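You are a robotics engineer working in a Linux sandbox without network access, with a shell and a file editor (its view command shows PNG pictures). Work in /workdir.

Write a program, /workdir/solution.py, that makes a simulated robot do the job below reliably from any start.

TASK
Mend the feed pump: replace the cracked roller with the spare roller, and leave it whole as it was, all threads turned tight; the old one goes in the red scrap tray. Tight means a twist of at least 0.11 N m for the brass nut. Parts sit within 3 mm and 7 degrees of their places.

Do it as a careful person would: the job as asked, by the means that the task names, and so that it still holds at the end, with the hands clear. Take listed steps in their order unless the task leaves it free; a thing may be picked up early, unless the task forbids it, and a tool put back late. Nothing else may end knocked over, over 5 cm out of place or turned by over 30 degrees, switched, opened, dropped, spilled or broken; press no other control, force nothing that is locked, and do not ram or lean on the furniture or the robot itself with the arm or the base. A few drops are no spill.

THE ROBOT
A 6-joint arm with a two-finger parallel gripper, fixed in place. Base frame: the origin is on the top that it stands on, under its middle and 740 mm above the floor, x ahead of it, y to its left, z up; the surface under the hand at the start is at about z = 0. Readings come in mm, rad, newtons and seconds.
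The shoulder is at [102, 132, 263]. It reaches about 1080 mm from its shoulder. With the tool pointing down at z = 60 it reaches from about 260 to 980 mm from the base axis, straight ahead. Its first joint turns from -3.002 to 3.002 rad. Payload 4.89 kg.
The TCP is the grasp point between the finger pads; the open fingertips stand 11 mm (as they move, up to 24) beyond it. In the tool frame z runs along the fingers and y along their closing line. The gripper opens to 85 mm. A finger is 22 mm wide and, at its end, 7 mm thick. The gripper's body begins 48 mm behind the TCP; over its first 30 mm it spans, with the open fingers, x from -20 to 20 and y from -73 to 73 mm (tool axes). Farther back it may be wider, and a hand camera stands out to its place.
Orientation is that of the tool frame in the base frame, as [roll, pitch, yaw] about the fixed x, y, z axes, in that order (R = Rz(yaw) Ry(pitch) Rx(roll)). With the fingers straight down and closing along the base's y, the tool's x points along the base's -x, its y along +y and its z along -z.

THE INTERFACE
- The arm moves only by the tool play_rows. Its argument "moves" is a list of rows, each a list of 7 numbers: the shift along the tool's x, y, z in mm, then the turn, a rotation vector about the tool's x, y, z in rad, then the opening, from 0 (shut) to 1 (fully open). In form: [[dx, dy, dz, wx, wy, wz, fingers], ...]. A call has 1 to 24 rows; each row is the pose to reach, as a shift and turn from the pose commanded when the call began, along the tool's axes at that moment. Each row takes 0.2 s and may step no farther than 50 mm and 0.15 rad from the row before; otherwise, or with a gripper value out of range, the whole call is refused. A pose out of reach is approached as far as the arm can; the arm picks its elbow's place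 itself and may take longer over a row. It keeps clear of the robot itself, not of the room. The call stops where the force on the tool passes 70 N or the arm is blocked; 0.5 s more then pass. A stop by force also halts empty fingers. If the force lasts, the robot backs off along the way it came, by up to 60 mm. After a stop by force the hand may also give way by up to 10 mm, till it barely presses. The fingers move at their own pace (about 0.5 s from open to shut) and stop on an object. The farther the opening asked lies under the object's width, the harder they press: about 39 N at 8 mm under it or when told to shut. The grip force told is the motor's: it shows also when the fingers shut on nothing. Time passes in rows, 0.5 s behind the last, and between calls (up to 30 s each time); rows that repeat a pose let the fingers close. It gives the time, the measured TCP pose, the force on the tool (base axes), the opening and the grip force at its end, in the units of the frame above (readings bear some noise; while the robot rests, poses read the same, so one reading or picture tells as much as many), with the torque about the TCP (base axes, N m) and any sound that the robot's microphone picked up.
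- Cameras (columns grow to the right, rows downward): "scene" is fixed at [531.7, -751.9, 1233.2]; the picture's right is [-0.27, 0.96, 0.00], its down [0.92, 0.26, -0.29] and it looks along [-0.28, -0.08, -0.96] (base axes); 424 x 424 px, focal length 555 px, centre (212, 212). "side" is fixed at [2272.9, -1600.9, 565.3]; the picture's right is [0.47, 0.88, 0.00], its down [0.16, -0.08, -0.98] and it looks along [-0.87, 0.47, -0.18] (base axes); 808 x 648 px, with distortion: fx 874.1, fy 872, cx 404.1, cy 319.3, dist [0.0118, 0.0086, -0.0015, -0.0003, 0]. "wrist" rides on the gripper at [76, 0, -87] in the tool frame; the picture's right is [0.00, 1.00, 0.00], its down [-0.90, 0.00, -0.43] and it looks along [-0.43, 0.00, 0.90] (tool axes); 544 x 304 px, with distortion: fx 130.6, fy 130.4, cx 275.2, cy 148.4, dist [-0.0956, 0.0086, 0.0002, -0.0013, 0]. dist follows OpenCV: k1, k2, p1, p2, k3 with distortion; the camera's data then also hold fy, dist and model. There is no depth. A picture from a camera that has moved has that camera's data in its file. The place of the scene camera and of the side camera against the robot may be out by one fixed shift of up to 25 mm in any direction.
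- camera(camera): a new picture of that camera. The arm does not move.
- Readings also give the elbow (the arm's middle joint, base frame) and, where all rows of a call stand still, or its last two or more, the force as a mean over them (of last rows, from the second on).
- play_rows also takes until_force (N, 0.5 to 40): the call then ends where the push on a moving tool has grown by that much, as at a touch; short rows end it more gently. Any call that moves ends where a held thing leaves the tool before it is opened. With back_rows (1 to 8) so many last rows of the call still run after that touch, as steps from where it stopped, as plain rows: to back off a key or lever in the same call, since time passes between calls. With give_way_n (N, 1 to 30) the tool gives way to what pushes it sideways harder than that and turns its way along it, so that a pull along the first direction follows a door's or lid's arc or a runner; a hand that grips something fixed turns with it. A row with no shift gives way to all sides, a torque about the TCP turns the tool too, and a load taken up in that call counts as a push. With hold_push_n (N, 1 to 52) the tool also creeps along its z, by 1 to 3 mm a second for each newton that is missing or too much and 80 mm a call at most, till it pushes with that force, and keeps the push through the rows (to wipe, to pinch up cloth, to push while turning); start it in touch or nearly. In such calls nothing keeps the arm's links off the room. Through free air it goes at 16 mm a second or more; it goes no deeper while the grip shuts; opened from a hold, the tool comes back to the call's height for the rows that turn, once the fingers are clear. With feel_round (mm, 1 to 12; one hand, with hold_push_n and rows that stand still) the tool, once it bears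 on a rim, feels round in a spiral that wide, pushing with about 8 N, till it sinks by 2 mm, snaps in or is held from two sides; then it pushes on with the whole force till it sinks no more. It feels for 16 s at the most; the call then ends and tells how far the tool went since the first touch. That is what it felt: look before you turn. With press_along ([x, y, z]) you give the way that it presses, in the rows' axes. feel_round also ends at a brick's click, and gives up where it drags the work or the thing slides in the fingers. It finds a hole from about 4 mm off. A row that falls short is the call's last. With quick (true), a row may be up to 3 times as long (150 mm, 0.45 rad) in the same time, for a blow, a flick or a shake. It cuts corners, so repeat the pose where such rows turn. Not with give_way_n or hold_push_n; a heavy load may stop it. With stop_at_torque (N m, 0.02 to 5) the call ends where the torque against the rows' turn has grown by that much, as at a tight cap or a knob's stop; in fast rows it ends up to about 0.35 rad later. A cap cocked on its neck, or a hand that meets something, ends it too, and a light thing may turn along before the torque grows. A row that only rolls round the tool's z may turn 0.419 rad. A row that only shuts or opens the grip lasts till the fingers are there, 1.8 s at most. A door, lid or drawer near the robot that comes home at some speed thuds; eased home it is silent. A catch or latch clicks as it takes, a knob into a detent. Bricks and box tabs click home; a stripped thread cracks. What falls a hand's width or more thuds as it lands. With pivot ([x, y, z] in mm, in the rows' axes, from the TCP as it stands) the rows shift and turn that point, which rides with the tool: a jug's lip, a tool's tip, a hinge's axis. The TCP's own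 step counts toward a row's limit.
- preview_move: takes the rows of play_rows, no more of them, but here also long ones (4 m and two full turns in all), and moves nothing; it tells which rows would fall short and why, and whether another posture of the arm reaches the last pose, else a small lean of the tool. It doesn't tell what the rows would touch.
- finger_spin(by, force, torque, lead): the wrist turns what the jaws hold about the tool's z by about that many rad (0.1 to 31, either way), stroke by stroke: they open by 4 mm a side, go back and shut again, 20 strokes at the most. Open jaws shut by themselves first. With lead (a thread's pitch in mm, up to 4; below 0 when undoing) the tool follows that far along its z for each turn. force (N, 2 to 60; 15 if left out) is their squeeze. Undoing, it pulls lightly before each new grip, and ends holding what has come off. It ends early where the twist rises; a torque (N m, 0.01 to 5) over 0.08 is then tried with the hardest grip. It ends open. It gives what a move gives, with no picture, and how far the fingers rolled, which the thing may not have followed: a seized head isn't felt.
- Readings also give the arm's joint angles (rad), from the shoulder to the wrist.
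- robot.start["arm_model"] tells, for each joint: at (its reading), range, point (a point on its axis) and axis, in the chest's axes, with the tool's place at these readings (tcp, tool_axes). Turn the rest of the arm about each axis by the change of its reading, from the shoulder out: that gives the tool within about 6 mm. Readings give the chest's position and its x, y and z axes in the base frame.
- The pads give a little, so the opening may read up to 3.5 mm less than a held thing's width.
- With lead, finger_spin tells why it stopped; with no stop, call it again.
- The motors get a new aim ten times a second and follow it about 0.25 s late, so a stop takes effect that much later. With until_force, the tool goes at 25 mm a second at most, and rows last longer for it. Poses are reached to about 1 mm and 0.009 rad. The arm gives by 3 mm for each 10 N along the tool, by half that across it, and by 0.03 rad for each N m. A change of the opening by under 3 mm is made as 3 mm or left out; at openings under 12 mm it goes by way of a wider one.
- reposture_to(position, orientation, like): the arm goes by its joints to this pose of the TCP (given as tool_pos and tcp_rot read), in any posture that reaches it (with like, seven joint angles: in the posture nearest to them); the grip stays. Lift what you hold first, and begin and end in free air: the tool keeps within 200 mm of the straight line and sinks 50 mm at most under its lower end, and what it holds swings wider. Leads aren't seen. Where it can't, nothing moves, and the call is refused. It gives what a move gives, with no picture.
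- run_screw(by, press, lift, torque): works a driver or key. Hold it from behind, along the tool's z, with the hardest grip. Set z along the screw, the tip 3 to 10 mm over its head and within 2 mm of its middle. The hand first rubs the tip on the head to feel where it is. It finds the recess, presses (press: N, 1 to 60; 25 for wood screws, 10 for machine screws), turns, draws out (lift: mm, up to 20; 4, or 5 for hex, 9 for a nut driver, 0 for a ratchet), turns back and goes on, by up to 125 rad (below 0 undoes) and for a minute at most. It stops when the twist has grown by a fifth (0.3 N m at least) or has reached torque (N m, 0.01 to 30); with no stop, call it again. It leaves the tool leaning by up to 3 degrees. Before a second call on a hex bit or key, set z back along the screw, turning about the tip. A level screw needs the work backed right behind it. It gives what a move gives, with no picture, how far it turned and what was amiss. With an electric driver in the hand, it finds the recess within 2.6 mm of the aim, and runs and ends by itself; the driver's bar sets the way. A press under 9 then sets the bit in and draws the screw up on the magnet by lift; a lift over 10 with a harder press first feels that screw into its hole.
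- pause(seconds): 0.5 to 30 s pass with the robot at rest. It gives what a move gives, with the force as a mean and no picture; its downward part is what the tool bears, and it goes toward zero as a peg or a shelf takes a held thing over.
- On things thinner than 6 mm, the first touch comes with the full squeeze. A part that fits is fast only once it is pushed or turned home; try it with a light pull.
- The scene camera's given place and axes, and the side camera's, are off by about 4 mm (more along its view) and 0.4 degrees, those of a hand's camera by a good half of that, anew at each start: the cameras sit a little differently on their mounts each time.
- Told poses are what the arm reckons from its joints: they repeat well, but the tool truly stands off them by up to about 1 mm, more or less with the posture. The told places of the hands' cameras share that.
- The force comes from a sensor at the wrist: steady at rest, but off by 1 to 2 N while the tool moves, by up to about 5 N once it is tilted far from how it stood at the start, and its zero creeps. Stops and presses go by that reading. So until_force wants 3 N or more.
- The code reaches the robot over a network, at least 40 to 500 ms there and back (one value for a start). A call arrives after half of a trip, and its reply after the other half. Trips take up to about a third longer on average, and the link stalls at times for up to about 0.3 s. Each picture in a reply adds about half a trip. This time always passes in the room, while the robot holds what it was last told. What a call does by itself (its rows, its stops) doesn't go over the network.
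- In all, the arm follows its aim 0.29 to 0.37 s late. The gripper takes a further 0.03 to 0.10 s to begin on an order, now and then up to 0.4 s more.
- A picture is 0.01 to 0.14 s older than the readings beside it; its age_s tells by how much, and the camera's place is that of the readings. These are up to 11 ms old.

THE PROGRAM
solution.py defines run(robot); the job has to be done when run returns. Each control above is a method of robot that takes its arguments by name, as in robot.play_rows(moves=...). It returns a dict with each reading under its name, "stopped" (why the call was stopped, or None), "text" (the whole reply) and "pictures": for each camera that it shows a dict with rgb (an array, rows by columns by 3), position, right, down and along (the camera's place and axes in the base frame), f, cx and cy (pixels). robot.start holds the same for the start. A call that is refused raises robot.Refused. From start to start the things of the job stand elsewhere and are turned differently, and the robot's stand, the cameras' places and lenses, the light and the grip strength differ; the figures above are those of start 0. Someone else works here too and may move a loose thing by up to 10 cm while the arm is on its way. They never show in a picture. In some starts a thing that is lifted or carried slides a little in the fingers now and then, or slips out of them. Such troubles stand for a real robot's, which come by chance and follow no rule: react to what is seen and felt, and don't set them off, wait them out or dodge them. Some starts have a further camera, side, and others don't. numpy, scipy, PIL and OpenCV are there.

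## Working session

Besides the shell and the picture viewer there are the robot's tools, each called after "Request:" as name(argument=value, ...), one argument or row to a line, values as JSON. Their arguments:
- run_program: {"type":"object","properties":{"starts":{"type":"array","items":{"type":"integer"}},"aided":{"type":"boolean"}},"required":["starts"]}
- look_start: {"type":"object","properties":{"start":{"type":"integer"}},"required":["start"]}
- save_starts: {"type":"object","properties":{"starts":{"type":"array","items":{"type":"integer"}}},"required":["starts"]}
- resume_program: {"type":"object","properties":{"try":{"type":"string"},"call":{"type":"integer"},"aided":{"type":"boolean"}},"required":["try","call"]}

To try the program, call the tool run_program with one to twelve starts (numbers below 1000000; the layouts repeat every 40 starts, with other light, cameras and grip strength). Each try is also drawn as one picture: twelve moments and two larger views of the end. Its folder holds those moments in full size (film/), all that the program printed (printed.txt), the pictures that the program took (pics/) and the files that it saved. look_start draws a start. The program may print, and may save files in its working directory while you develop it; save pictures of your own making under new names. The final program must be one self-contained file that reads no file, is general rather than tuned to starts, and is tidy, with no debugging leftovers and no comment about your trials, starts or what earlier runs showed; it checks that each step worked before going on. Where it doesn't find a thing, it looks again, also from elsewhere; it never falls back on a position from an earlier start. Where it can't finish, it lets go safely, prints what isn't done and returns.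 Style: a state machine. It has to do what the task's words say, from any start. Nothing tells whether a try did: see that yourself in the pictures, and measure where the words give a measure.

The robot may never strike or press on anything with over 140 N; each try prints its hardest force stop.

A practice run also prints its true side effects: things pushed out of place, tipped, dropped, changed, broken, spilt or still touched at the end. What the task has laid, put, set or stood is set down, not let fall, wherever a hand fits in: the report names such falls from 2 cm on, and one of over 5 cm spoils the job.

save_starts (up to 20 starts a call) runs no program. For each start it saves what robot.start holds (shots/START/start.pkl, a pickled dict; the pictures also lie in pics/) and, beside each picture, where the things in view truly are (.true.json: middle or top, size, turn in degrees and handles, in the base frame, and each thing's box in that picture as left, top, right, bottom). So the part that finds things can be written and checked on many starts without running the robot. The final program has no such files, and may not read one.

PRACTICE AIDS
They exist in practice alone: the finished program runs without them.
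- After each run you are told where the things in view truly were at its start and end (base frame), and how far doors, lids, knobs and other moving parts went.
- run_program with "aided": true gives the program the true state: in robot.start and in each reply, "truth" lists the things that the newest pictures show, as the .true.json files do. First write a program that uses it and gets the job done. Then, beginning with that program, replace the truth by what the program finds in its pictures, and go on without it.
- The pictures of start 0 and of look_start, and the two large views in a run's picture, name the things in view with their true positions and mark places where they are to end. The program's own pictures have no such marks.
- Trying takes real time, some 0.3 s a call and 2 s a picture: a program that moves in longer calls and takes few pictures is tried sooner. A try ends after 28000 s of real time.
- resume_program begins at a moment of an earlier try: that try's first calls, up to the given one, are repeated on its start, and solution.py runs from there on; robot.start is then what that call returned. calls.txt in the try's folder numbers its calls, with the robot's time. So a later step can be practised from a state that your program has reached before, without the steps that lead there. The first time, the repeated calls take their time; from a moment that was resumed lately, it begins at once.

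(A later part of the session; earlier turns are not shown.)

```bash
cd /workdir && cat dev/p1.py
```

```text
"""Mend the feed pump: swap its cracked roller for the spare one.

The job is a state machine (Job). Parts are found in the wrist camera's pictures by fitting
their outlines, every way of the arm is checked against a model of the bench, and every contact
is made under a force limit. Lengths are in mm, angles in rad, forces in N, in the base frame.
"""
import contextlib
import itertools
from collections import namedtuple
from enum import Enum

import cv2
import numpy as np
from scipy.optimize import least_squares
from scipy.spatial.transform import Rotation

UP = np.array([0.0, 0.0, 1.0])
QUARTER = np.pi / 2


class Trouble(Exception):
    """A step did not work out."""


class NoRoom(Trouble):
    """No pose or way is free for the arm."""


def wrap(angle, period=2 * np.pi):
    return (angle + period / 2) % period - period / 2


def ramp(value, low, high):
    return np.clip((value - low) / (high - low), 0, 1)


def about_z(angle):
    c, s = np.cos(angle), np.sin(angle)
    return np.array([[c, -s, 0], [s, c, 0], [0, 0, 1]])


def about_y(angle):
    c, s = np.cos(angle), np.sin(angle)
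    return np.array([[c, 0, s], [0, 1, 0], [-s, 0, c]])


def level(point, z=0.0):
    return np.array([point[0], point[1], z])


def apart(a, b):
    return np.hypot(a[0] - b[0], a[1] - b[1])


def circle(count):
    angle = np.linspace(0, 2 * np.pi, count, endpoint=False)
    return np.column_stack([np.cos(angle), np.sin(angle), 0 * angle])


class Place(namedtuple("Place", "point yaw lean", defaults=(0.0, 0.0))):
    """Where a thing is. Its axis leans from the upright towards the yaw."""

    @property
    def axes(self):
        return about_z(self.yaw) @ about_y(self.lean)

    def to_base(self, points):
        return self.point + np.asarray(points, float) @ self.axes.T

    def to_own(self, points):
        return (points - self.point) @ self.axes


# ---------------------------------------------------------------------------- the pump's parts

class Drum(namedtuple("Drum", "x y low high radius hole")):
    clear = property(lambda self: self.hole == self.radius)


class Part(namedtuple("Part", "name colour drums symmetry leans seat tips opening")):
    """A part is located by the middle of its first drum, by which it is gripped: seat is that
    point's height in the pump, and the fingertips go down to tips above it. The shape repeats
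    after a turn by symmetry (0: it is round). leans are the ways in which it lies after a fall."""

    spread = property(lambda self: max(np.hypot(drum.x, drum.y) + drum.radius for drum in self.drums))

    def rest(self, lean=0.0):
        """Height of the middle over a floor on which the part bears."""
        return max((np.hypot(drum.x, drum.y) + drum.radius) * abs(np.sin(lean)) - z * np.cos(lean)
                   for drum in self.drums for z in (drum.low, drum.high))

    def footprint(self, place):
        """Standing drums (x, y, radius, top) that cover the part at a place."""
        sin, cos = abs(np.sin(place.lean)), abs(np.cos(place.lean))
        for x, y, low, high, radius, _ in self.drums:
            middle, half = place.to_base([x, y, (low + high) / 2]), (high - low) / 2
            yield middle[0], middle[1], np.hypot(radius, half * sin), middle[2] + radius * sin + half * cos


THIRD = 2 * np.pi / 3
PINS = np.array([about_z(k * THIRD) @ [0, -23, 0] for k in range(3)])
ROLLER, KNOB, SHELL = Drum(0, 0, -10, 10, 9, 4.2), Drum(0, 0, -7.5, 7.5, 12, 0), Drum(0, 0, -78.5, -7.5, 50, 50)
RINGS = tuple(Drum(x, y, -8, -1, 7.5, 3.5) for x, y, _ in PINS)

COVER = Part("cover", "black", (KNOB, SHELL), 0, (QUARTER, 2.72, np.pi), 133.5, -4, 42)
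NUT = Part("brass nut", "brass", (Drum(0, 0, -6.5, 6.5, 11, 3.2),), 0, (QUARTER,), 110.5, -4.3, 32)
RETAINER = Part("retainer", "orange", (Drum(0, 0, -8, 8, 11, 3.5), *RINGS), THIRD, (np.pi,), 95, 1.5, 32)
CRACKED = Part("cracked roller", "brown", (ROLLER,), 0, (QUARTER,), 77, -1, 29)
SPARE = Part("spare roller", "white", (ROLLER,), 0, (QUARTER,), 77, -4, 29)

BODY_HALF, BODY_TOP = np.array([65.0, 60.0]), 54.0
HEAD_RADIUS, ROTOR_TOP, PIN_TOP, STUD_TOP = 44.0, 67.0, 94.0, 114.0
THREAD, PITCH = 8.0, 1.0
# What stands up from the body, as (x, y, radius, top): rotor, stud, pins and the tube's track.
HEAD = ((0, 0, HEAD_RADIUS, ROTOR_TOP), (0, 0, 11, STUD_TOP + 3), *((x, y, 9, PIN_TOP) for x, y, _ in PINS),
        *((x, y, 7, 88) for x, y, _ in 38 * circle(20)[:11]))
TRAY_HALF, TRAY_TOP, TRAY_FLOOR = np.array([46.5, 39.5]), 22.0, 4.0


def rollers_on(pins):
    """The sound rollers on these pins of the rotor, as one shape to look for."""
    drums = tuple(ROLLER._replace(x=PINS[k, 0], y=PINS[k, 1]) for k in pins)
    return SPARE._replace(name="rotor", symmetry=2 * np.pi, drums=drums)


def outline(part, place, eye):
    """Edge points, their tangents and surface points that the eye sees, from the part's middle.
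    A clear drum shows only its dark rim, and only when it has fallen over."""
    eye, radial = place.to_own(eye), circle(28)
    along = np.cross(UP, radial)
    edges, tangents, surface = [], [], []
    for drum in part.drums:
        centre = np.array([drum.x, drum.y, 0.0])
        rim = centre + drum.radius * radial
        facing = ((eye - rim) * radial).sum(1) > 0
        if drum.clear:
            seen = (facing | (eye[2] < drum.low)) & bool(place.lean)
            edges += [centre + (drum.radius + 1) * radial[seen] + drum.low * UP] * 2
            tangents += [along[seen]] * 2
            surface.append(rim[seen] + (drum.low + 1) * UP)
            continue
        for z, cap_seen in ((drum.high, eye[2] > drum.high), (drum.low, eye[2] < drum.low)):
            edges.append(rim[facing | cap_seen] + z * UP)
            tangents.append(along[facing | cap_seen])
            if cap_seen:
                surface.append(centre + (drum.radius + drum.hole) / 2 * radial[::2] + z * UP)
            if cap_seen and drum.hole:
                edges.append(centre + drum.hole * radial[::2] + z * UP)
                tangents.append(along[::2])
        flanks = facing != np.roll(facing, 1)
        for z in np.linspace(drum.low, drum.high, 7)[1:-1]:
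            edges.append(rim[flanks] + z * UP)
            tangents.append(np.tile(UP, (flanks.sum(), 1)))
            if place.lean == QUARTER:
                surface.append(rim[np.roll(facing, 3) & np.roll(facing, -3)][::2] + z * UP)
    edges, tangents, surface = np.vstack(edges), np.vstack(tangents), np.vstack(surface)
    seen, back = in_sight(part, edges, eye), place.axes.T
    return edges[seen] @ back, tangents[seen] @ back, surface[in_sight(part, surface, eye)] @ back


def in_sight(part, points, eye):
    """Which points no other drum of the part hides."""
    sight = (eye - points) / np.linalg.norm(eye - points, axis=1)[:, None]
    x, y, z = np.moveaxis(points + np.arange(0, 30, 2.0)[:, None, None] * sight, -1, 0)
    hidden = np.zeros(len(points), bool)
    for drum in (drum for drum in part.drums if not drum.clear):
        away = np.hypot(x - drum.x, y - drum.y) - drum.radius
        hidden |= (away[0] > 0.5) & ((away < -0.5) & (drum.low < z) & (z < drum.high)).any(0)
    return ~hidden


# ---------------------------------------------------------------------------- pictures

MAT_TINT = np.array([-0.20, 0.14])  # log(red / green) and log(blue / green) of the mat
NO_CORRECTION = np.zeros(6)


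class Camera:
    """Where a picture was taken from; mount (a shift and a turn) corrects the told place."""

    def __init__(self, picture, mount):
        told = np.column_stack([picture["right"], picture["down"], picture["along"]])
        self.axes = told @ Rotation.from_rotvec(mount[3:]).as_matrix()
        self.eye = picture["position"] + told @ mount[:3]
        self.focal = np.array([picture["f"], picture.get("fy", picture["f"])])
        self.centre = np.array([picture["cx"], picture["cy"]])
        self.distortion = picture.get("dist", np.zeros(5))

    def project(self, points):
        x, y, z = np.moveaxis((points - self.eye) @ self.axes, -1, 0)
        z = np.maximum(z, 0.2 * np.hypot(x, y) + 1e-6)
        x, y = x / z, y / z
        k1, k2, p1, p2, k3 = self.distortion
        r2 = x * x + y * y
        gain = 1 + r2 * (k1 + r2 * (k2 + r2 * k3))
        bent = [x * gain + 2 * p1 * x * y + p2 * (r2 + 2 * x * x),
                y * gain + p1 * (r2 + 2 * y * y) + 2 * p2 * x * y]
        return np.stack(bent, -1) * self.focal + self.centre

    def normals(self, points, tangents):
        step = self.project(points + 0.1 * tangents) - self.project(points)
        return step[:, ::-1] * [1, -1] / (np.linalg.norm(step, axis=1)[:, None] + 1e-9)


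def lookup(image, pixels):
    rows = pixels.reshape(-1, pixels.shape[-2], 2).astype(np.float32)
    return cv2.remap(image, rows, None, cv2.INTER_LINEAR).reshape(pixels.shape[:-1] + image.shape[2:])


class View(Camera):
    """A picture with its edges, and its colours balanced against the mat. Where the mat's tint
    in this camera is not yet known, the room as a whole is first taken for grey."""

    ZOOM = 2

    def __init__(self, picture, mount=NO_CORRECTION, mat_tint=None):
        super().__init__(picture, mount)
        self.picture = picture
        rgb = cv2.GaussianBlur(picture["rgb"].astype(np.float32), (0, 0), 0.6)
        logs = np.log(rgb + 6)
        tint, light = logs[..., ::2] - logs[..., 1:2], logs.mean(2)
        mat_light = np.percentile(light, 80)
        if mat_tint is None:
            mat_tint = np.median(tint, axis=(0, 1)) + MAT_TINT
        for spread in (0.16, 0.08, 0.06):
            mat = (np.linalg.norm(tint - mat_tint, axis=2) < spread) & (light > np.median(light))
            if mat.sum() > 200:
                mat_tint, mat_light = np.median(tint[mat], axis=0), np.median(light[mat])
        self.mat_tint = mat_tint
        self.tint, self.light = tint - mat_tint + MAT_TINT, light - mat_light
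        fine = cv2.resize(rgb, None, fx=self.ZOOM, fy=self.ZOOM, interpolation=cv2.INTER_CUBIC)
        du, dv = (cv2.Scharr(fine, -1, *order) * self.ZOOM / 32 for order in ((1, 0), (0, 1)))
        self.slopes = np.dstack([(du * du - dv * dv).mean(2), 2 * (du * dv).mean(2)])

    def likeness(self, colour):
        """For each pixel, from 0 to 1, how well it has this colour."""
        red, blue = self.tint[..., 0], self.tint[..., 1]
        strength, hue = np.hypot(red, blue), np.degrees(np.arctan2(blue, red))

        def hued(middle, width, least):
            return ramp(abs(wrap(hue - middle, 360)), width, width / 2) * ramp(strength, least / 2, least)

        def dark_lines():
            return ramp(cv2.morphologyEx(self.light, cv2.MORPH_BLACKHAT, np.ones((7, 7))), 0.06, 0.2)

        return {
            "mat": lambda: hued(140, 36, 0.16),
            "teal": lambda: hued(183, 30, 0.14) * ramp(self.light, 0.0, -0.15),
            "red": lambda: hued(0, 26, 0.6),
            "brass": lambda: hued(-75, 22, 0.45),
            "orange": lambda: hued(-41, 28, 0.36),
            "brown": lambda: hued(-45, 34, 0.24),
            "white": lambda: ramp(strength, 0.22, 0.1) * ramp(self.light, -0.9, 0.2),
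            "black": lambda: np.maximum(ramp(strength, 0.22, 0.1) * ramp(self.light, -0.35, -0.7), dark_lines()),
        }[colour]().astype(np.float32)

    def colour_at(self, colour, points):
        return lookup(self.likeness(colour), self.project(points))

    def edge(self, pixels, normals):
        """Strength of the edges that run across the normals."""
        slopes = lookup(self.slopes, (pixels + 0.5) * self.ZOOM - 0.5)
        u, v = normals[:, 0], normals[:, 1]
        return np.sqrt(np.maximum(slopes[..., 0] * (u * u - v * v) + slopes[..., 1] * 2 * u * v, 0))


# ---------------------------------------------------------------------------- finding things

LEVEL, PLUMB = np.eye(3)[:2], np.eye(3)[2:]


class Sighting(namedtuple("Sighting", "place edge colour")):
    """A fitted place, and how far the picture bears out the outline and the colour there."""

    score = property(lambda self: self.edge * self.colour)
    sure = property(lambda self: self.edge > 0.16 and self.score > 0.12)


def match(view, part, guess, reach, swing=0.0, ways=LEVEL):
    """Fit the part within reach (along ways) and swing (in yaw) of a guess."""
    likeness = view.likeness(part.colour)
    steps = np.arange(-reach, reach + 0.5)
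    points = guess.point + np.array(list(itertools.product(steps, repeat=len(ways))))[:, None] @ ways
    trials = []
    for yaw in guess.yaw + np.linspace(-swing, swing, 2 * int(np.ceil(swing * max(part.spread, 20) / 2)) + 1):
        edges, tangents, surface = outline(part, guess._replace(yaw=yaw), view.eye)
        strength = view.edge(view.project(points + edges), view.normals(guess.point + edges, tangents))
        score = (strength / (strength + 6)).mean(1)
        score += 0.5 * lookup(likeness, view.project(points + surface)).mean(1)
        trials.append((score.max(), guess._replace(point=points[score.argmax(), 0], yaw=yaw)))
    place, edge = refine(view, part, max(trials, key=lambda trial: trial[0])[1], ways, swing > 0)
    surface = place.point + outline(part, place, view.eye)[2]
    return Sighting(place, edge, lookup(likeness, view.project(surface)).mean())


def refine(view, part, place, ways, turning):
    """Draw the part's outline onto the nearest edges; also tells how much of it they bear out."""
    span, lever = np.linspace(-1.5, 1.5, 31), 20.0
    for _ in range(4):
        edges, tangents, _ = outline(part, place, view.eye)
        points = place.point + edges
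        pixels, normals = view.project(points), view.normals(points, tangents)
        profile = view.edge(pixels + span[:, None, None] * normals, normals)
        miss, strength = span[profile.argmax(0)], profile.max(0)
        weight = strength / (strength + 8) * (abs(miss) < span[-1]) / (1 + (miss / 0.6) ** 2)
        motions = [*ways, np.cross(UP, edges) / lever * turning]
        effect = np.array([((view.project(points + m) - pixels) * normals).sum(1) for m in motions])
        step = np.linalg.solve(effect * weight @ effect.T + 0.05 * np.eye(len(effect)), effect * weight @ miss)
        place = place._replace(point=place.point + step[:-1] @ ways, yaw=place.yaw + step[-1] / lever)
    return place, weight.mean()


def match_loose(view, part, point, floor, reach):
    """Fit a part that bears on a floor, turned in any way, upright or as it may have fallen."""
    def fit(lean):
        z = floor + part.rest(lean)
        guess = Place(view.eye + (point - view.eye) * (z - view.eye[2]) / (point[2] - view.eye[2]), 0.0, lean)
        return match(view, part, guess, reach, np.pi if lean % np.pi else part.symmetry / 2)

    return max(map(fit, (0.0, *part.leans)), key=lambda seen: seen.score * (0.9 if seen.place.lean else 1))


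def grid(frame, half, z, step):
    """Points of a level plane round a place, as the rows and columns of a map."""
    x, y = np.meshgrid(*(np.arange(-size, size + step / 2, step) for size in half))
    return Place(level(frame.point, z), frame.yaw).to_base(np.dstack([x, y, 0 * x]))


def mean_within(image, radius):
    size = 2 * int(round(radius)) + 1
    disc = cv2.getStructuringElement(cv2.MORPH_ELLIPSE, (size, size)).astype(np.float32)
    return cv2.filter2D(image, -1, disc / disc.sum())


def peaks(score, points, distance, least):
    """Score and point wherever a map's score is the highest within a distance; best first."""
    top = (score >= cv2.dilate(score, np.ones((distance, distance)))) & (score > least)
    return sorted(zip(score[top], points[top]), key=lambda peak: -peak[0])


def blobs(view, colour, points, radius, ring):
    """For each point of a map, how well a disc stands out in the colour from a ring (radii in cells)."""
    disc, size = mean_within(view.colour_at(colour, points), radius), int(ring)
    rim = cv2.circle(np.zeros((2 * size + 1, 2 * size + 1), np.uint8), (size, size), size, 1)
    return disc - (cv2.dilate(disc, rim) + cv2.filter2D(disc, -1, rim / rim.sum())) / 2


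def spot_pump(view):
    """Rough places of a teal body with mat round it, anywhere ahead of the robot; best first."""
    points = grid(Place(np.array([550.0, 0, 0])), (500, 1000), BODY_TOP, 5)
    score = blobs(view, "teal", points, 16, 34) * mean_within(view.colour_at("mat", points), 34)
    return [point for _, point in peaks(score, points, 41, 0.02)]


def fit_pump(view, guess):
    """The place of the pump's teal top near a guess, or None."""
    sizes, trials = [tuple(2 * (BODY_HALF + rim).astype(int) + 1) for rim in (0, 8)], []
    for yaw in guess.yaw + np.arange(-0.7, 0.7, 0.015):
        points = grid(guess._replace(yaw=yaw), BODY_HALF + 30, BODY_TOP, 1)
        teal = view.colour_at("teal", points)
        inside, with_rim = (cv2.boxFilter(teal, -1, size, normalize=False, borderType=cv2.BORDER_CONSTANT)
                            for size in sizes)
        score = (2 * inside - with_rim) / np.prod(sizes[0])
        trials.append((score.max(), Place(level(points.reshape(-1, 3)[score.argmax()]), yaw)))
    score, place = max(trials, key=lambda trial: trial[0])
    return place if score > 0.12 else None


def spot_tray(view, near, reach):
    points = grid(Place(near), (reach, reach), (TRAY_TOP + TRAY_FLOOR) / 2, 2)
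    for _, point in peaks(blobs(view, "red", points, 24, 52), points, 41, 0.25):
        return level(point)
    raise Trouble("the scrap tray is not to be seen")


def solve_mount(sightings, height):
    """The wrist camera's mount from pictures of one point of known height: (picture, pixel, point)."""
    def misses(values):
        mount, point = values[:6], values[6:]
        seen = [(Camera(picture, mount).project(point) - pixel) / 0.25 for picture, pixel, _ in sightings]
        return np.concatenate([*seen, mount[:3] / 3.0, mount[3:] / 0.006, [(point[2] - height) / 0.6]])

    start = np.append(NO_CORRECTION, np.mean([point for _, _, point in sightings], axis=0))
    result = least_squares(misses, start, loss="soft_l1", x_scale="jac")
    return result.x[:6], 0.25 * np.median(abs(result.fun[:2 * len(sightings)]))
```

```bash
cd /workdir && cat dev/p2.py
```

```text
# ---------------------------------------------------------------------------- the arm

SHOULDER = np.array([60.0, 0.0, 263.0])
UPPER_ARM, FOREARM, WRIST_OFFSET, STRETCH = 425.0, 392.0, 133.7, 806.0
FULL_OPENING, TIP, CAMERA_SIDE, WRIST_ROLL = 85.0, 24.0, 76.0, 2.8

TURNS = sorted(np.linspace(-np.pi, np.pi, 24, endpoint=False), key=abs)


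def axes(yaw, tilt):
    """The tool's axes. The yaw points to the camera's side; a tilt swings the fingers that way."""
    return about_z(yaw) @ np.diag([1, -1, -1]) @ about_y(tilt)


def bearing(point):
    return np.arctan2(point[1] - SHOULDER[1], point[0] - SHOULDER[0])


def heading(point):
    """Angle of the arm's first joint when its wrist stands over the point."""
    return bearing(point) - np.arcsin(min(1.0, WRIST_OFFSET / apart(point, SHOULDER)))


def tool_pose(point, yaw, tilt=0.0):
    """A pose (x, y, z, yaw, tilt) whose yaw is counted from the middle of the wrist's range."""
    middle = heading(point) + np.pi
    return np.array([*point, middle + wrap(yaw - middle), tilt])


def raised(pose, by):
    return pose + [0, 0, by, 0, 0]


def at_height(pose, z):
    return raised(pose, z - pose[2])


def drawn_back(pose, by):
    return pose - np.append(by * axes(*pose[3:])[:, 2], [0, 0])


def line(start, end, step):
    count = max(np.linalg.norm(end[:3] - start[:3]) / step, np.linalg.norm(end[3:] - start[3:]) / 0.12, 1)
    return list(np.linspace(start, end, int(np.ceil(count)) + 1)[1:])


def hand_spheres(pose, opening):
    """Spheres (x, y, z, radius) that cover the camera, the gripper and its fingers."""
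    spheres = [[CAMERA_SIDE, 0, -95, 24], [50, 0, -105, 20], [0, 0, -65, 22]]
    for side in (-1, 1):
        spheres += [[x, side * (opening / 2 + 4), z, 6] for x in (-6, 6) for z in (18, 6, -6)]
        spheres += [[0, side * (opening / 2 + 14), -22, 17], [0, side * (opening / 4 + 36), -42, 19],
                    [0, side * 52, -64, 22]]
    spheres = np.array(spheres, float)
    return np.column_stack([pose[:3] + spheres[:, :3] @ axes(*pose[3:]).T, spheres[:, 3]])


def arm_spheres(pose):
    """Spheres that cover the forearm and the wrist; None where the arm does not reach."""
    camera_side, _, fingers = axes(*pose[3:]).T
    hand = pose[:3] - 242 * fingers
    side = about_z(heading(hand))[:, 1]
    link = np.cross(side, fingers) / np.linalg.norm(np.cross(side, fingers))
    wrist, shoulder = hand + 100 * link, SHOULDER + (WRIST_OFFSET - 127) * side
    knuckle = wrist - 127 * side
    span = np.linalg.norm(knuckle - shoulder)
    if not 250 < span < STRETCH or link @ camera_side < np.cos(WRIST_ROLL + 0.1):
        return None
    way, along = (knuckle - shoulder) / span, (span ** 2 + UPPER_ARM ** 2 - FOREARM ** 2) / (2 * span)
    elbow = shoulder + along * way + np.sqrt(UPPER_ARM ** 2 - along ** 2) * np.cross(way, side)
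    limbs = ((elbow, knuckle, 16), (knuckle - 20 * side, wrist + 20 * side, 6),
             (wrist + 20 * link, hand, 5), (hand, pose[:3] - 85 * fingers, 7))
    centres = np.vstack([np.linspace(*limb) for limb in limbs])
    return np.column_stack([centres, np.full(len(centres), 41.0)])


class Arm:
    """Turns poses in the base frame into the robot's relative rows."""

    def __init__(self, robot):
        self.robot, self.reading = robot, robot.start
        self.opening = min(self.width, FULL_OPENING)
        self.unloaded, self.heard = 0.0, ""
        self.adopt_reading()

    position = property(lambda self: np.array(self.reading["tool_pos"], float))
    rotation = property(lambda self: Rotation.from_euler("xyz", self.reading["tcp_rot"]).as_matrix())
    width = property(lambda self: self.reading["width"])
    roll = property(lambda self: self.reading["joint angles"][-1])
    push = property(lambda self: self.reading.get("mean force", self.reading["force"])[2] - self.unloaded)

    def adopt_reading(self):
        """Take the measured pose for the commanded one."""
        side, fingers = np.cross(UP, self.rotation[:, 1]), self.rotation[:, 2]
        self.pose = tool_pose(self.position, np.arctan2(side[1], side[0]), np.arctan2(fingers @ side, -fingers[2]))
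        self.aim = self.position, self.rotation

    def aim_at(self, pose):
        self.pose, self.aim = pose, (pose[:3], axes(*pose[3:]))

    def send(self, rows, **options):
        """Play rows; tells why the robot stopped early, or None."""
        moves = [[*map(float, row), self.opening / FULL_OPENING] for row in rows]
        self.reading = self.robot.play_rows(moves=moves, **options)
        self.heard += self.reading.get("heard", "")
        return self.reading["stopped"]

    def follow(self, poses, **options):
        for first in range(0, len(poses), 24):
            batch, (origin, tool) = poses[first:first + 24], self.aim
            rows = [[*(pose[:3] - origin) @ tool, *Rotation.from_matrix(tool.T @ axes(*pose[3:])).as_rotvec()]
                    for pose in batch]
            stopped = self.send(rows, **options)
            if stopped:
                self.adopt_reading()
                return stopped
            self.aim_at(batch[-1])
        return None

    def move(self, goal, step=40.0):
        """Go straight through free air."""
        for _ in range(2):
            stopped = self.follow(line(self.pose, goal, step))
            if stopped:
                raise Trouble(f"the arm stopped on its way ({stopped})")
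            if np.linalg.norm(self.position - goal[:3]) < 5:
                return
            self.adopt_reading()
        raise Trouble("the arm fell short of its goal")

    def align(self, goal):
        """Come down onto a pose, always the same way round, until the joints' play is cancelled."""
        across = np.append(about_z(heading(goal)) @ [0, 3.0, 0], [0.02, 0])
        path = [raised(goal + across, 8), raised(goal, 8), raised(goal, 8), raised(goal, 4), goal, goal]
        for _ in range(4):
            stopped = self.follow(line(self.pose, path[0], 30) + path[1:])
            if stopped:
                raise Trouble(f"the arm stopped on its way ({stopped})")
            lean = Rotation.from_matrix(axes(*goal[3:]).T @ self.rotation).magnitude()
            if apart(self.position, goal) < 0.5 and lean < 0.008:
                break
            self.adopt_reading()
        self.unloaded += self.push

    def lower(self, goal, force, step=2.0):
        """Go down to a pose; tells whether something was touched before that."""
        start = self.pose
        stopped = self.follow(line(start, goal, step), until_force=force)
        if stopped and "force" not in stopped:
            raise Trouble(f"the arm stopped on its way down ({stopped})")
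        if stopped:
            self.aim_at(start + (goal - start) * (self.position[2] - start[2]) / (goal[2] - start[2]))
        return bool(stopped)

    def press(self, force):
        """Push down with a force for a while."""
        self.send([[0] * 6] * 15, hold_push_n=force)
        self.adopt_reading()

    def drag(self, by, force):
        """Push down while the leaning hand backs off along the floor."""
        back = np.append(level(drawn_back(self.pose, 1) - self.pose), [0, 0])
        self.follow(line(self.pose, self.pose + by * back / np.linalg.norm(back), 2),
                    hold_push_n=force, press_along=(-UP @ self.rotation).tolist())
        self.adopt_reading()

    def tug(self):
        """Whether what the fingers hold is fast."""
        pose = self.pose
        self.follow([raised(pose, 5)] * 4)
        fast = self.push < -2
        self.follow([pose] * 3)
        return fast

    def grip(self, opening):
        self.opening = opening
        self.send([[0] * 6] * 2)
        return self.width

    def roll_to(self, roll, pitch=0.0, **options):
        """Roll the wrist (up: clockwise from above), following a thread of this pitch."""
        before, angle = self.roll, roll - self.roll
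        stroke = np.array([0, 0, angle * pitch / (2 * np.pi), 0, 0, angle])
        rows = list(np.linspace(0, stroke, int(abs(angle) / 0.4) + 2)[1:])
        stopped = self.send(rows + rows[-1:], **options)
        done = stroke * (np.clip((self.roll - before) / angle, 0, 1) if stopped else 1)
        self.aim_at(self.pose - [0, 0, done[2], done[5], 0])
        return stopped

    def tighten(self, torque):
        """Spin a nut down; tells whether it stood still under the torque."""
        self.reading = self.robot.finger_spin(by=8, force=25, torque=torque, lead=PITCH)
        self.opening = self.width
        self.adopt_reading()
        return "torque" in (self.reading["stopped"] or "") and abs(self.reading["fingers rolled"]) < 0.6


# ---------------------------------------------------------------------------- the bench

class Grasp(namedtuple("Grasp", "part width offset axes tilt lean")):
    """How a part sits in the hand (its middle and its axes, told in the tool's axes), the hand's
    tilt for setting it down, and the lean in which it then comes to rest."""

    lean_held = property(lambda self: np.arccos(np.clip(axes(0, self.tilt)[2] @ self.axes[:, 2], -1, 1)))

    def pose(self, point, yaw):
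        """The pose, with this yaw of the tool, that sets the part's middle down at a point."""
        return tool_pose(point - axes(yaw, self.tilt) @ self.offset, yaw, self.tilt)

    def place(self, pose):
        tool = axes(*pose[3:])
        across = tool @ self.axes[:, 1]
        return Place(pose[:3] + tool @ self.offset, np.arctan2(-across[0], across[1]), self.lean)

    def spheres(self, pose):
        rim, body = (self.part.spread - 9) * circle(12), self.part.drums[-1]
        rims = np.vstack([rim + z * UP for z in (body.low + 9, max(body.low + 9, body.high - 9))])
        return np.column_stack([pose[:3] + (self.offset + rims @ self.axes.T) @ axes(*pose[3:]).T, np.full(24, 9.0)])


def grasp_of(part, place, yaw, tilt=0.0):
    """A grasp of the part at its place, and the pose in which it is made. Upside down, the cover
    is taken by its rim and the retainer by a ring."""
    tool, width = axes(yaw, tilt), 2 * part.drums[0].radius
    own = tool.T @ place.axes
    if place.lean > QUARTER:
        width, handle = (3, [0, SHELL.radius - 1, SHELL.low + 10]) if part is COVER else (15, PINS[0] - 4.5 * UP)
        offset = [0, 0, TIP - 4] - own @ handle
    elif place.lean and part is not COVER:
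        offset = np.array([0, 0, TIP - 2])
    else:
        offset = [0, 0, TIP - 10] - (part.tips + abs(own[:, 2]) @ [11, 0, 10]) * own[:, 2]
    return Grasp(part, width, offset, own, tilt, place.lean), tool_pose(place.point - tool @ offset, yaw, tilt)


def handholds(part, place):
    """The places that look alike for a fallen part, each with the hand's yaw for gripping it."""
    turns = {COVER: TURNS[::3] if place.lean == np.pi else [0], RETAINER: [0, THIRD, -THIRD]}.get(part, [0, np.pi])
    return [(place._replace(yaw=place.yaw + turn), place.yaw + turn - QUARTER * (part is RETAINER)) for turn in turns]


def righting_grasps(part, place):
    """The hand takes a fallen part leaning one way and sets it down leaning the other way, so that
    it tips upright. An overturned cover first tips onto its side."""
    low, high = (-0.6, 0.7) if place.lean == np.pi else (-0.5, 0.6)
    lean = QUARTER if part is COVER and place.lean > QUARTER else 0.0
    for (same, yaw), (turn, first, last) in itertools.product(handholds(part, place), ((0, low, high), (np.pi, high, low))):
        grasp, pose = grasp_of(part, same, yaw + turn, first)
        yield grasp._replace(tilt=last, lean=lean), pose


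def moving_grasps(part, place):
    """Grasps that carry a fallen part as it lies."""
    tilts = (0,) if part is COVER else (0, 0.25, -0.25, 0.45, -0.45)
    turns = (0, np.pi) if part in (COVER, RETAINER) else (0, QUARTER)
    for tilt, turn, (same, yaw) in itertools.product(tilts, turns, handholds(part, place)):
        yield grasp_of(part, same, yaw + turn, tilt)


def to_box(points, low, high):
    return np.linalg.norm(np.maximum(np.maximum(low - points, points - high), 0), axis=1)


def to_drums(points, drums):
    """Distance to the nearest of some standing drums (x, y, radius, top)."""
    x, y, radius, top = np.reshape(drums, (-1, 4)).T[..., None]
    beside, above = apart(points.T, (x, y)) - radius, points[:, 2] - top
    return np.hypot(np.maximum(beside, 0), np.maximum(above, 0)).min(0, initial=np.inf)


def to_sheet(points, left, right, start, end):
    """Distance to a sheet that runs along x, and from start to end in y and z."""
    way, offset = np.subtract(end, start), points[:, 1:] - start
    across = offset - np.clip(offset @ way / (way @ way), 0, 1)[:, None] * way
    return np.hypot(np.linalg.norm(across, axis=1), points[:, 0] - np.clip(points[:, 0], left, right))


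class Bench:
    """What stands in the arm's way. The frame has the pump at its origin, the scrap tray
    towards x and the standing cards towards y."""

    ROOMY = 12.0

    def __init__(self, pump):
        self.frame = self.pump = pump
        self.tray, self.card_foot = pump.point, 0.0  # both are measured from high above
        self.fitted, self.loose = {COVER, NUT, RETAINER, CRACKED}, {}

    facing = property(lambda self: self.frame.yaw + QUARTER)

    def measure_card(self, view):
        """The pump's card hides the mat from its foot on."""
        strip = grid(Place(self.frame.to_base([-230, 25, 0]), self.frame.yaw), (100, 45), 0, 1)
        self.card_foot = (np.median(view.colour_at("mat", strip), axis=1) > 0.4).sum() - 20.0

    def past_tray(self, points):
        """How far points lie outside the tray's walls, as seen from above."""
        return (abs((points - self.tray) @ self.frame.axes)[..., :2] - TRAY_HALF).max(-1)

    def floor(self, point):
        """Height of what a loose part rests on there."""
        if apart(point, self.pump.point) < HEAD_RADIUS - 8:
            return ROTOR_TOP
        if (abs(self.pump.to_own(point)[:2]) < BODY_HALF).all():
            return BODY_TOP
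        return TRAY_FLOOR if self.past_tray(point) < 0 else 0.0

    def distance(self, points, ignore=None):
        """How far the points are from the cards, the wall, the pump, the tray and the loose parts."""
        own, at_pump, foot = self.frame.to_own(points), self.pump.to_own(points), self.card_foot
        drums = [drum for part, place in self.loose.items() if part is not ignore for drum in part.footprint(place)]
        if COVER in self.fitted:
            drums.append((*self.pump.point[:2], COVER.spread, COVER.seat + 8))
        return np.min([to_sheet(own, -520, -60, (foot - 4, 0), (foot + 148, 264)),
                       to_sheet(own, -520, -60, (foot + 148, 264), (foot + 170, 264)),
                       to_sheet(own, -45, 378, (100, 0), (139, 264)),
                       to_sheet(own, -45, 378, (139, 264), (296, 0)),
                       to_box(own, [435, -70, 0], [700, 300, 265]),
                       own[:, 0] + 525,
                       to_box(at_pump, [*-BODY_HALF, 0], [*BODY_HALF, BODY_TOP]),
                       to_box(at_pump, [-50, -76, 0], [50, 0, 42]),
                       np.hypot(self.past_tray(points), np.maximum(points[:, 2] - TRAY_TOP, 0)),
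                       to_drums(at_pump, HEAD), to_drums(points, drums)], axis=0)

    def gaps(self, poses, opening, grasp=None, ignore=None):
        """For each pose, the least gap between the bench and the robot with what it holds.
        The arm's shape is known less well than the hand's, so its gaps count half."""
        def gap(pose):
            arm = arm_spheres(pose)
            if arm is None:
                return -100.0
            spheres = np.vstack([arm, hand_spheres(pose, opening)] + ([grasp.spheres(pose)] if grasp else []))
            if (spheres[:, 2] - spheres[:, 3]).min() < -4:
                return -100.0
            each = self.distance(spheres[:, :3], ignore) - spheres[:, 3]
            return min(each[:len(arm)].min() / 2, each[len(arm):].min())

        return np.array([gap(pose) for pose in poses])

    def best(self, options, room):
        """The first option that is roomy, else the roomiest one that is free at all."""
        tried = [(0.0, None)]
        for option in options:
            tried.append((room(option), option))
            if tried[-1][0] >= self.ROOMY:
                break
        choice = max(tried, key=lambda trial: trial[0])[1]
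        if choice is None:
            raise NoRoom("there is no room for the arm")
        return choice

    def route(self, start, goal, opening, grasp):
        """Corners of a free way: up, across and down. What is held stays as low as it can."""
        def ends(pose):
            return [pose] + [at_height(pose, z) for z in (70, 120, 185, 240, 300, 340) if z > pose[2] + 10]

        def upright(pose):
            x = self.frame.to_own(pose[:3])[0]
            return np.append(self.frame.to_base([x, -70, pose[2]]), [pose[3], 0])

        def crossings(a, b):
            """Straight, round the front of the pump, with the hand's turn first or last, by a step,
            or along the middle of the mat with the hand upright."""
            x, y, _ = self.frame.to_own((a + b)[:3] / 2)
            front = np.append(self.frame.to_base([x, min(y, -130), max(a[2], b[2])]), (a + b)[3:] / 2)
            steps = line(a, b, 25)[:-1] if grasp and abs(a[2] - b[2]) > 30 else []
            return ([], [front], [np.append(a[:3], b[3:])], [np.append(b[:3], a[3:])],
                    *([at_height(pose, a[2]), at_height(pose, b[2])] for pose in steps),
                    [upright(a), upright(b)])

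        def effort(corners):
            points = np.array(corners)[:, :3]
            heights = (points[1:, 2] + points[:-1, 2]) / 2 - min(start[2], goal[2])
            return np.linalg.norm(np.diff(points, axis=0), axis=1) @ (1 + heights / 25 * bool(grasp)) + len(points)

        def room(corners):
            """Near its ends a way may be as tight as they are."""
            poses = np.array([pose for a, b in zip(corners, corners[1:]) for pose in line(a, b, 16)])
            near = [gap + 0.3 * np.linalg.norm((poses - end)[:, :3], axis=1) for end, gap in zip((start, goal), tight)]
            allowance = np.clip(self.ROOMY + 1 - np.minimum(*near), 0, 25)
            return (self.gaps(poses, opening, grasp) + allowance).min()

        tight = self.gaps([start, goal], opening, grasp)
        ways = [[start, a, *via, b, goal] for a in ends(start) for b in ends(goal) for via in crossings(a, b)]
        way = self.best(sorted(ways, key=effort), room)
        return [b for a, b in zip(way, way[1:]) if b is not a]

    def viewpoint(self, point, height, opening, grasp):
        """A pose from which the wrist camera looks as straight down on a point as may be. For a
        point far from the robot the hand turns aside, so as not to hide it."""
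        def pose(aside, turn, rise):
            eye, yaw = point + about_z(self.facing) @ [aside, 0, height + rise], self.facing + turn
            return tool_pose(eye - about_z(yaw) @ [CAMERA_SIDE, 0, 0], yaw)

        stands = [(0, 0), (36, 0), (CAMERA_SIDE, 0), *itertools.product((50, 100, 150, 220), (1.6, -1.6))]
        poses = [pose(*stand, rise) for stand in stands for rise in (0, 40, 100)]
        return self.best(poses, lambda pose: self.gaps([pose], opening, grasp)[0])

    def room_to_take(self, part, pose):
        poses = [raised(pose, 20), *(drawn_back(pose, by) for by in (0, 25, 52))]
        return self.gaps(poses, part.opening, ignore=part).min() + 4

    def room_to_return(self, part, place):
        """The room for taking a part up again, though it may have settled a little askew."""
        if not place.lean:
            return self.room_to_take(part, grasp_of(part, place, self.facing)[1])
        askew = [righting_grasps(part, place._replace(yaw=place.yaw + error)) for error in (-0.1, 0.1)]
        return min(max(self.room_to_take(part, pose) for _, pose in grasps) for grasps in askew)

    def plan_grasp(self, part, place):
        """A grasp of a loose part, and its pose: upright and square to the bench if possible.
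        A fallen part is moved as it lies only where there is little room to right it."""
        def room(option):
            return min(self.room_to_take(part, option[1]), 6 if option[0].lean == place.lean > 0 else np.inf)

        if place.lean:
            return self.best([*righting_grasps(part, place), *moving_grasps(part, place)], room)
        usual = self.facing + (wrap(place.yaw - self.pump.yaw, part.symmetry) if part.symmetry else 0)
        leaning = [(turn, side * tilt) for tilt in (0.2, 0.35, 0.5, 0.65) for turn in TURNS for side in (1, -1)]
        options = [(turn, 0) for turn in TURNS] + leaning
        return self.best((grasp_of(part, place, usual + turn, tilt) for turn, tilt in options), room)

    def plan_parking(self, grasp, near):
        """A pose that puts the held part on the mat, near a point and well away from the rest."""
        part = grasp.part
        others = [(place.point, other.spread + 40 * (COVER in (part, other))) for other, place in self.loose.items()]
        others += [(self.tray, TRAY_HALF[0] + 40 * (part is COVER)), (self.pump.point, 85)]

        def drawback(point):
            crowding = sum(max(0, size + part.spread + 45 - apart(point, other)) for other, size in others)
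            astray = abs(apart(point, near) - 300 * (part is COVER))
            return 5 * crowding + astray + 1.5 * apart(point, SHOULDER)

        def room(pose):
            """The hand also has to get away, and to come back for the part."""
            gap = self.gaps([pose, raised(pose, 45), raised(pose, 130)], part.opening, grasp).min()
            if gap <= 0:
                return gap
            return min(gap, self.room_to_take(part, pose), self.room_to_return(part, grasp.place(pose)) - 4)

        spots = grid(Place(self.frame.to_base([0, -120, 0]), self.frame.yaw), (320, 80), part.rest(grasp.lean_held), 20)
        spots = sorted(spots.reshape(-1, 3), key=drawback)[:150]
        turns = TURNS if grasp.tilt or grasp.lean else (0,)
        return self.best((grasp.pose(spot, self.facing + turn) for spot in spots for turn in turns), room)

    def plan_scrapping(self, grasp):
        """A pose that puts the held part in the tray; the hand may lean away from the cards."""
        spot = self.tray + about_z(self.frame.yaw) @ [-10, -14, TRAY_FLOOR + grasp.part.rest()]
        poses = [grasp._replace(tilt=tilt).pose(spot, self.facing) for tilt in np.arange(0, 0.36, 0.05)]
        return self.best(poses, lambda pose: self.gaps([pose], grasp.part.opening)[0] + 4)

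    def likely_spots(self, view, part, hand):
        """Where on the mat, in the tray or on the pump the picture shows the part's colour; best first."""
        def free(point):
            x, y, _ = self.frame.to_own(point)
            sight = np.linspace(point, view.eye, 40)[2:-4]
            past_hand = np.linalg.norm(sight[:, None] - hand[2:, :3], axis=2) > hand[2:, 3]
            known = any(apart(point, place.point) < other.spread + 6 for other, place in self.loose.items())
            return (y < (self.card_foot + 15 if x < -60 else 95) and not known and past_hand.all()
                    and self.distance(sight).min() > 0)

        knob, found = part.drums[0], []
        radii = knob.radius / 2, (part.spread + knob.radius) / 2 + 3
        for lean in (0, *part.leans):
            height = part.rest(lean) + knob.high / 2
            mat = grid(Place(self.frame.to_base([0, -130, 0]), self.frame.yaw), (480, 230), height, 2)
            ground = mean_within(view.colour_at("mat", mat) + view.colour_at("red", mat), 14)
            for points, weight in ((mat, ground), (grid(self.pump, BODY_HALF, BODY_TOP + 6 + height, 2), 0.6)):
                found += peaks(blobs(view, part.colour, points, *radii) * weight, points, 15, 0.05)
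        spots = []
        for _, point in sorted(found, key=lambda peak: -peak[0]):
            if all(apart(point, other) > 6 for other in spots) and free(point):
                spots.append(point)
        return spots
```

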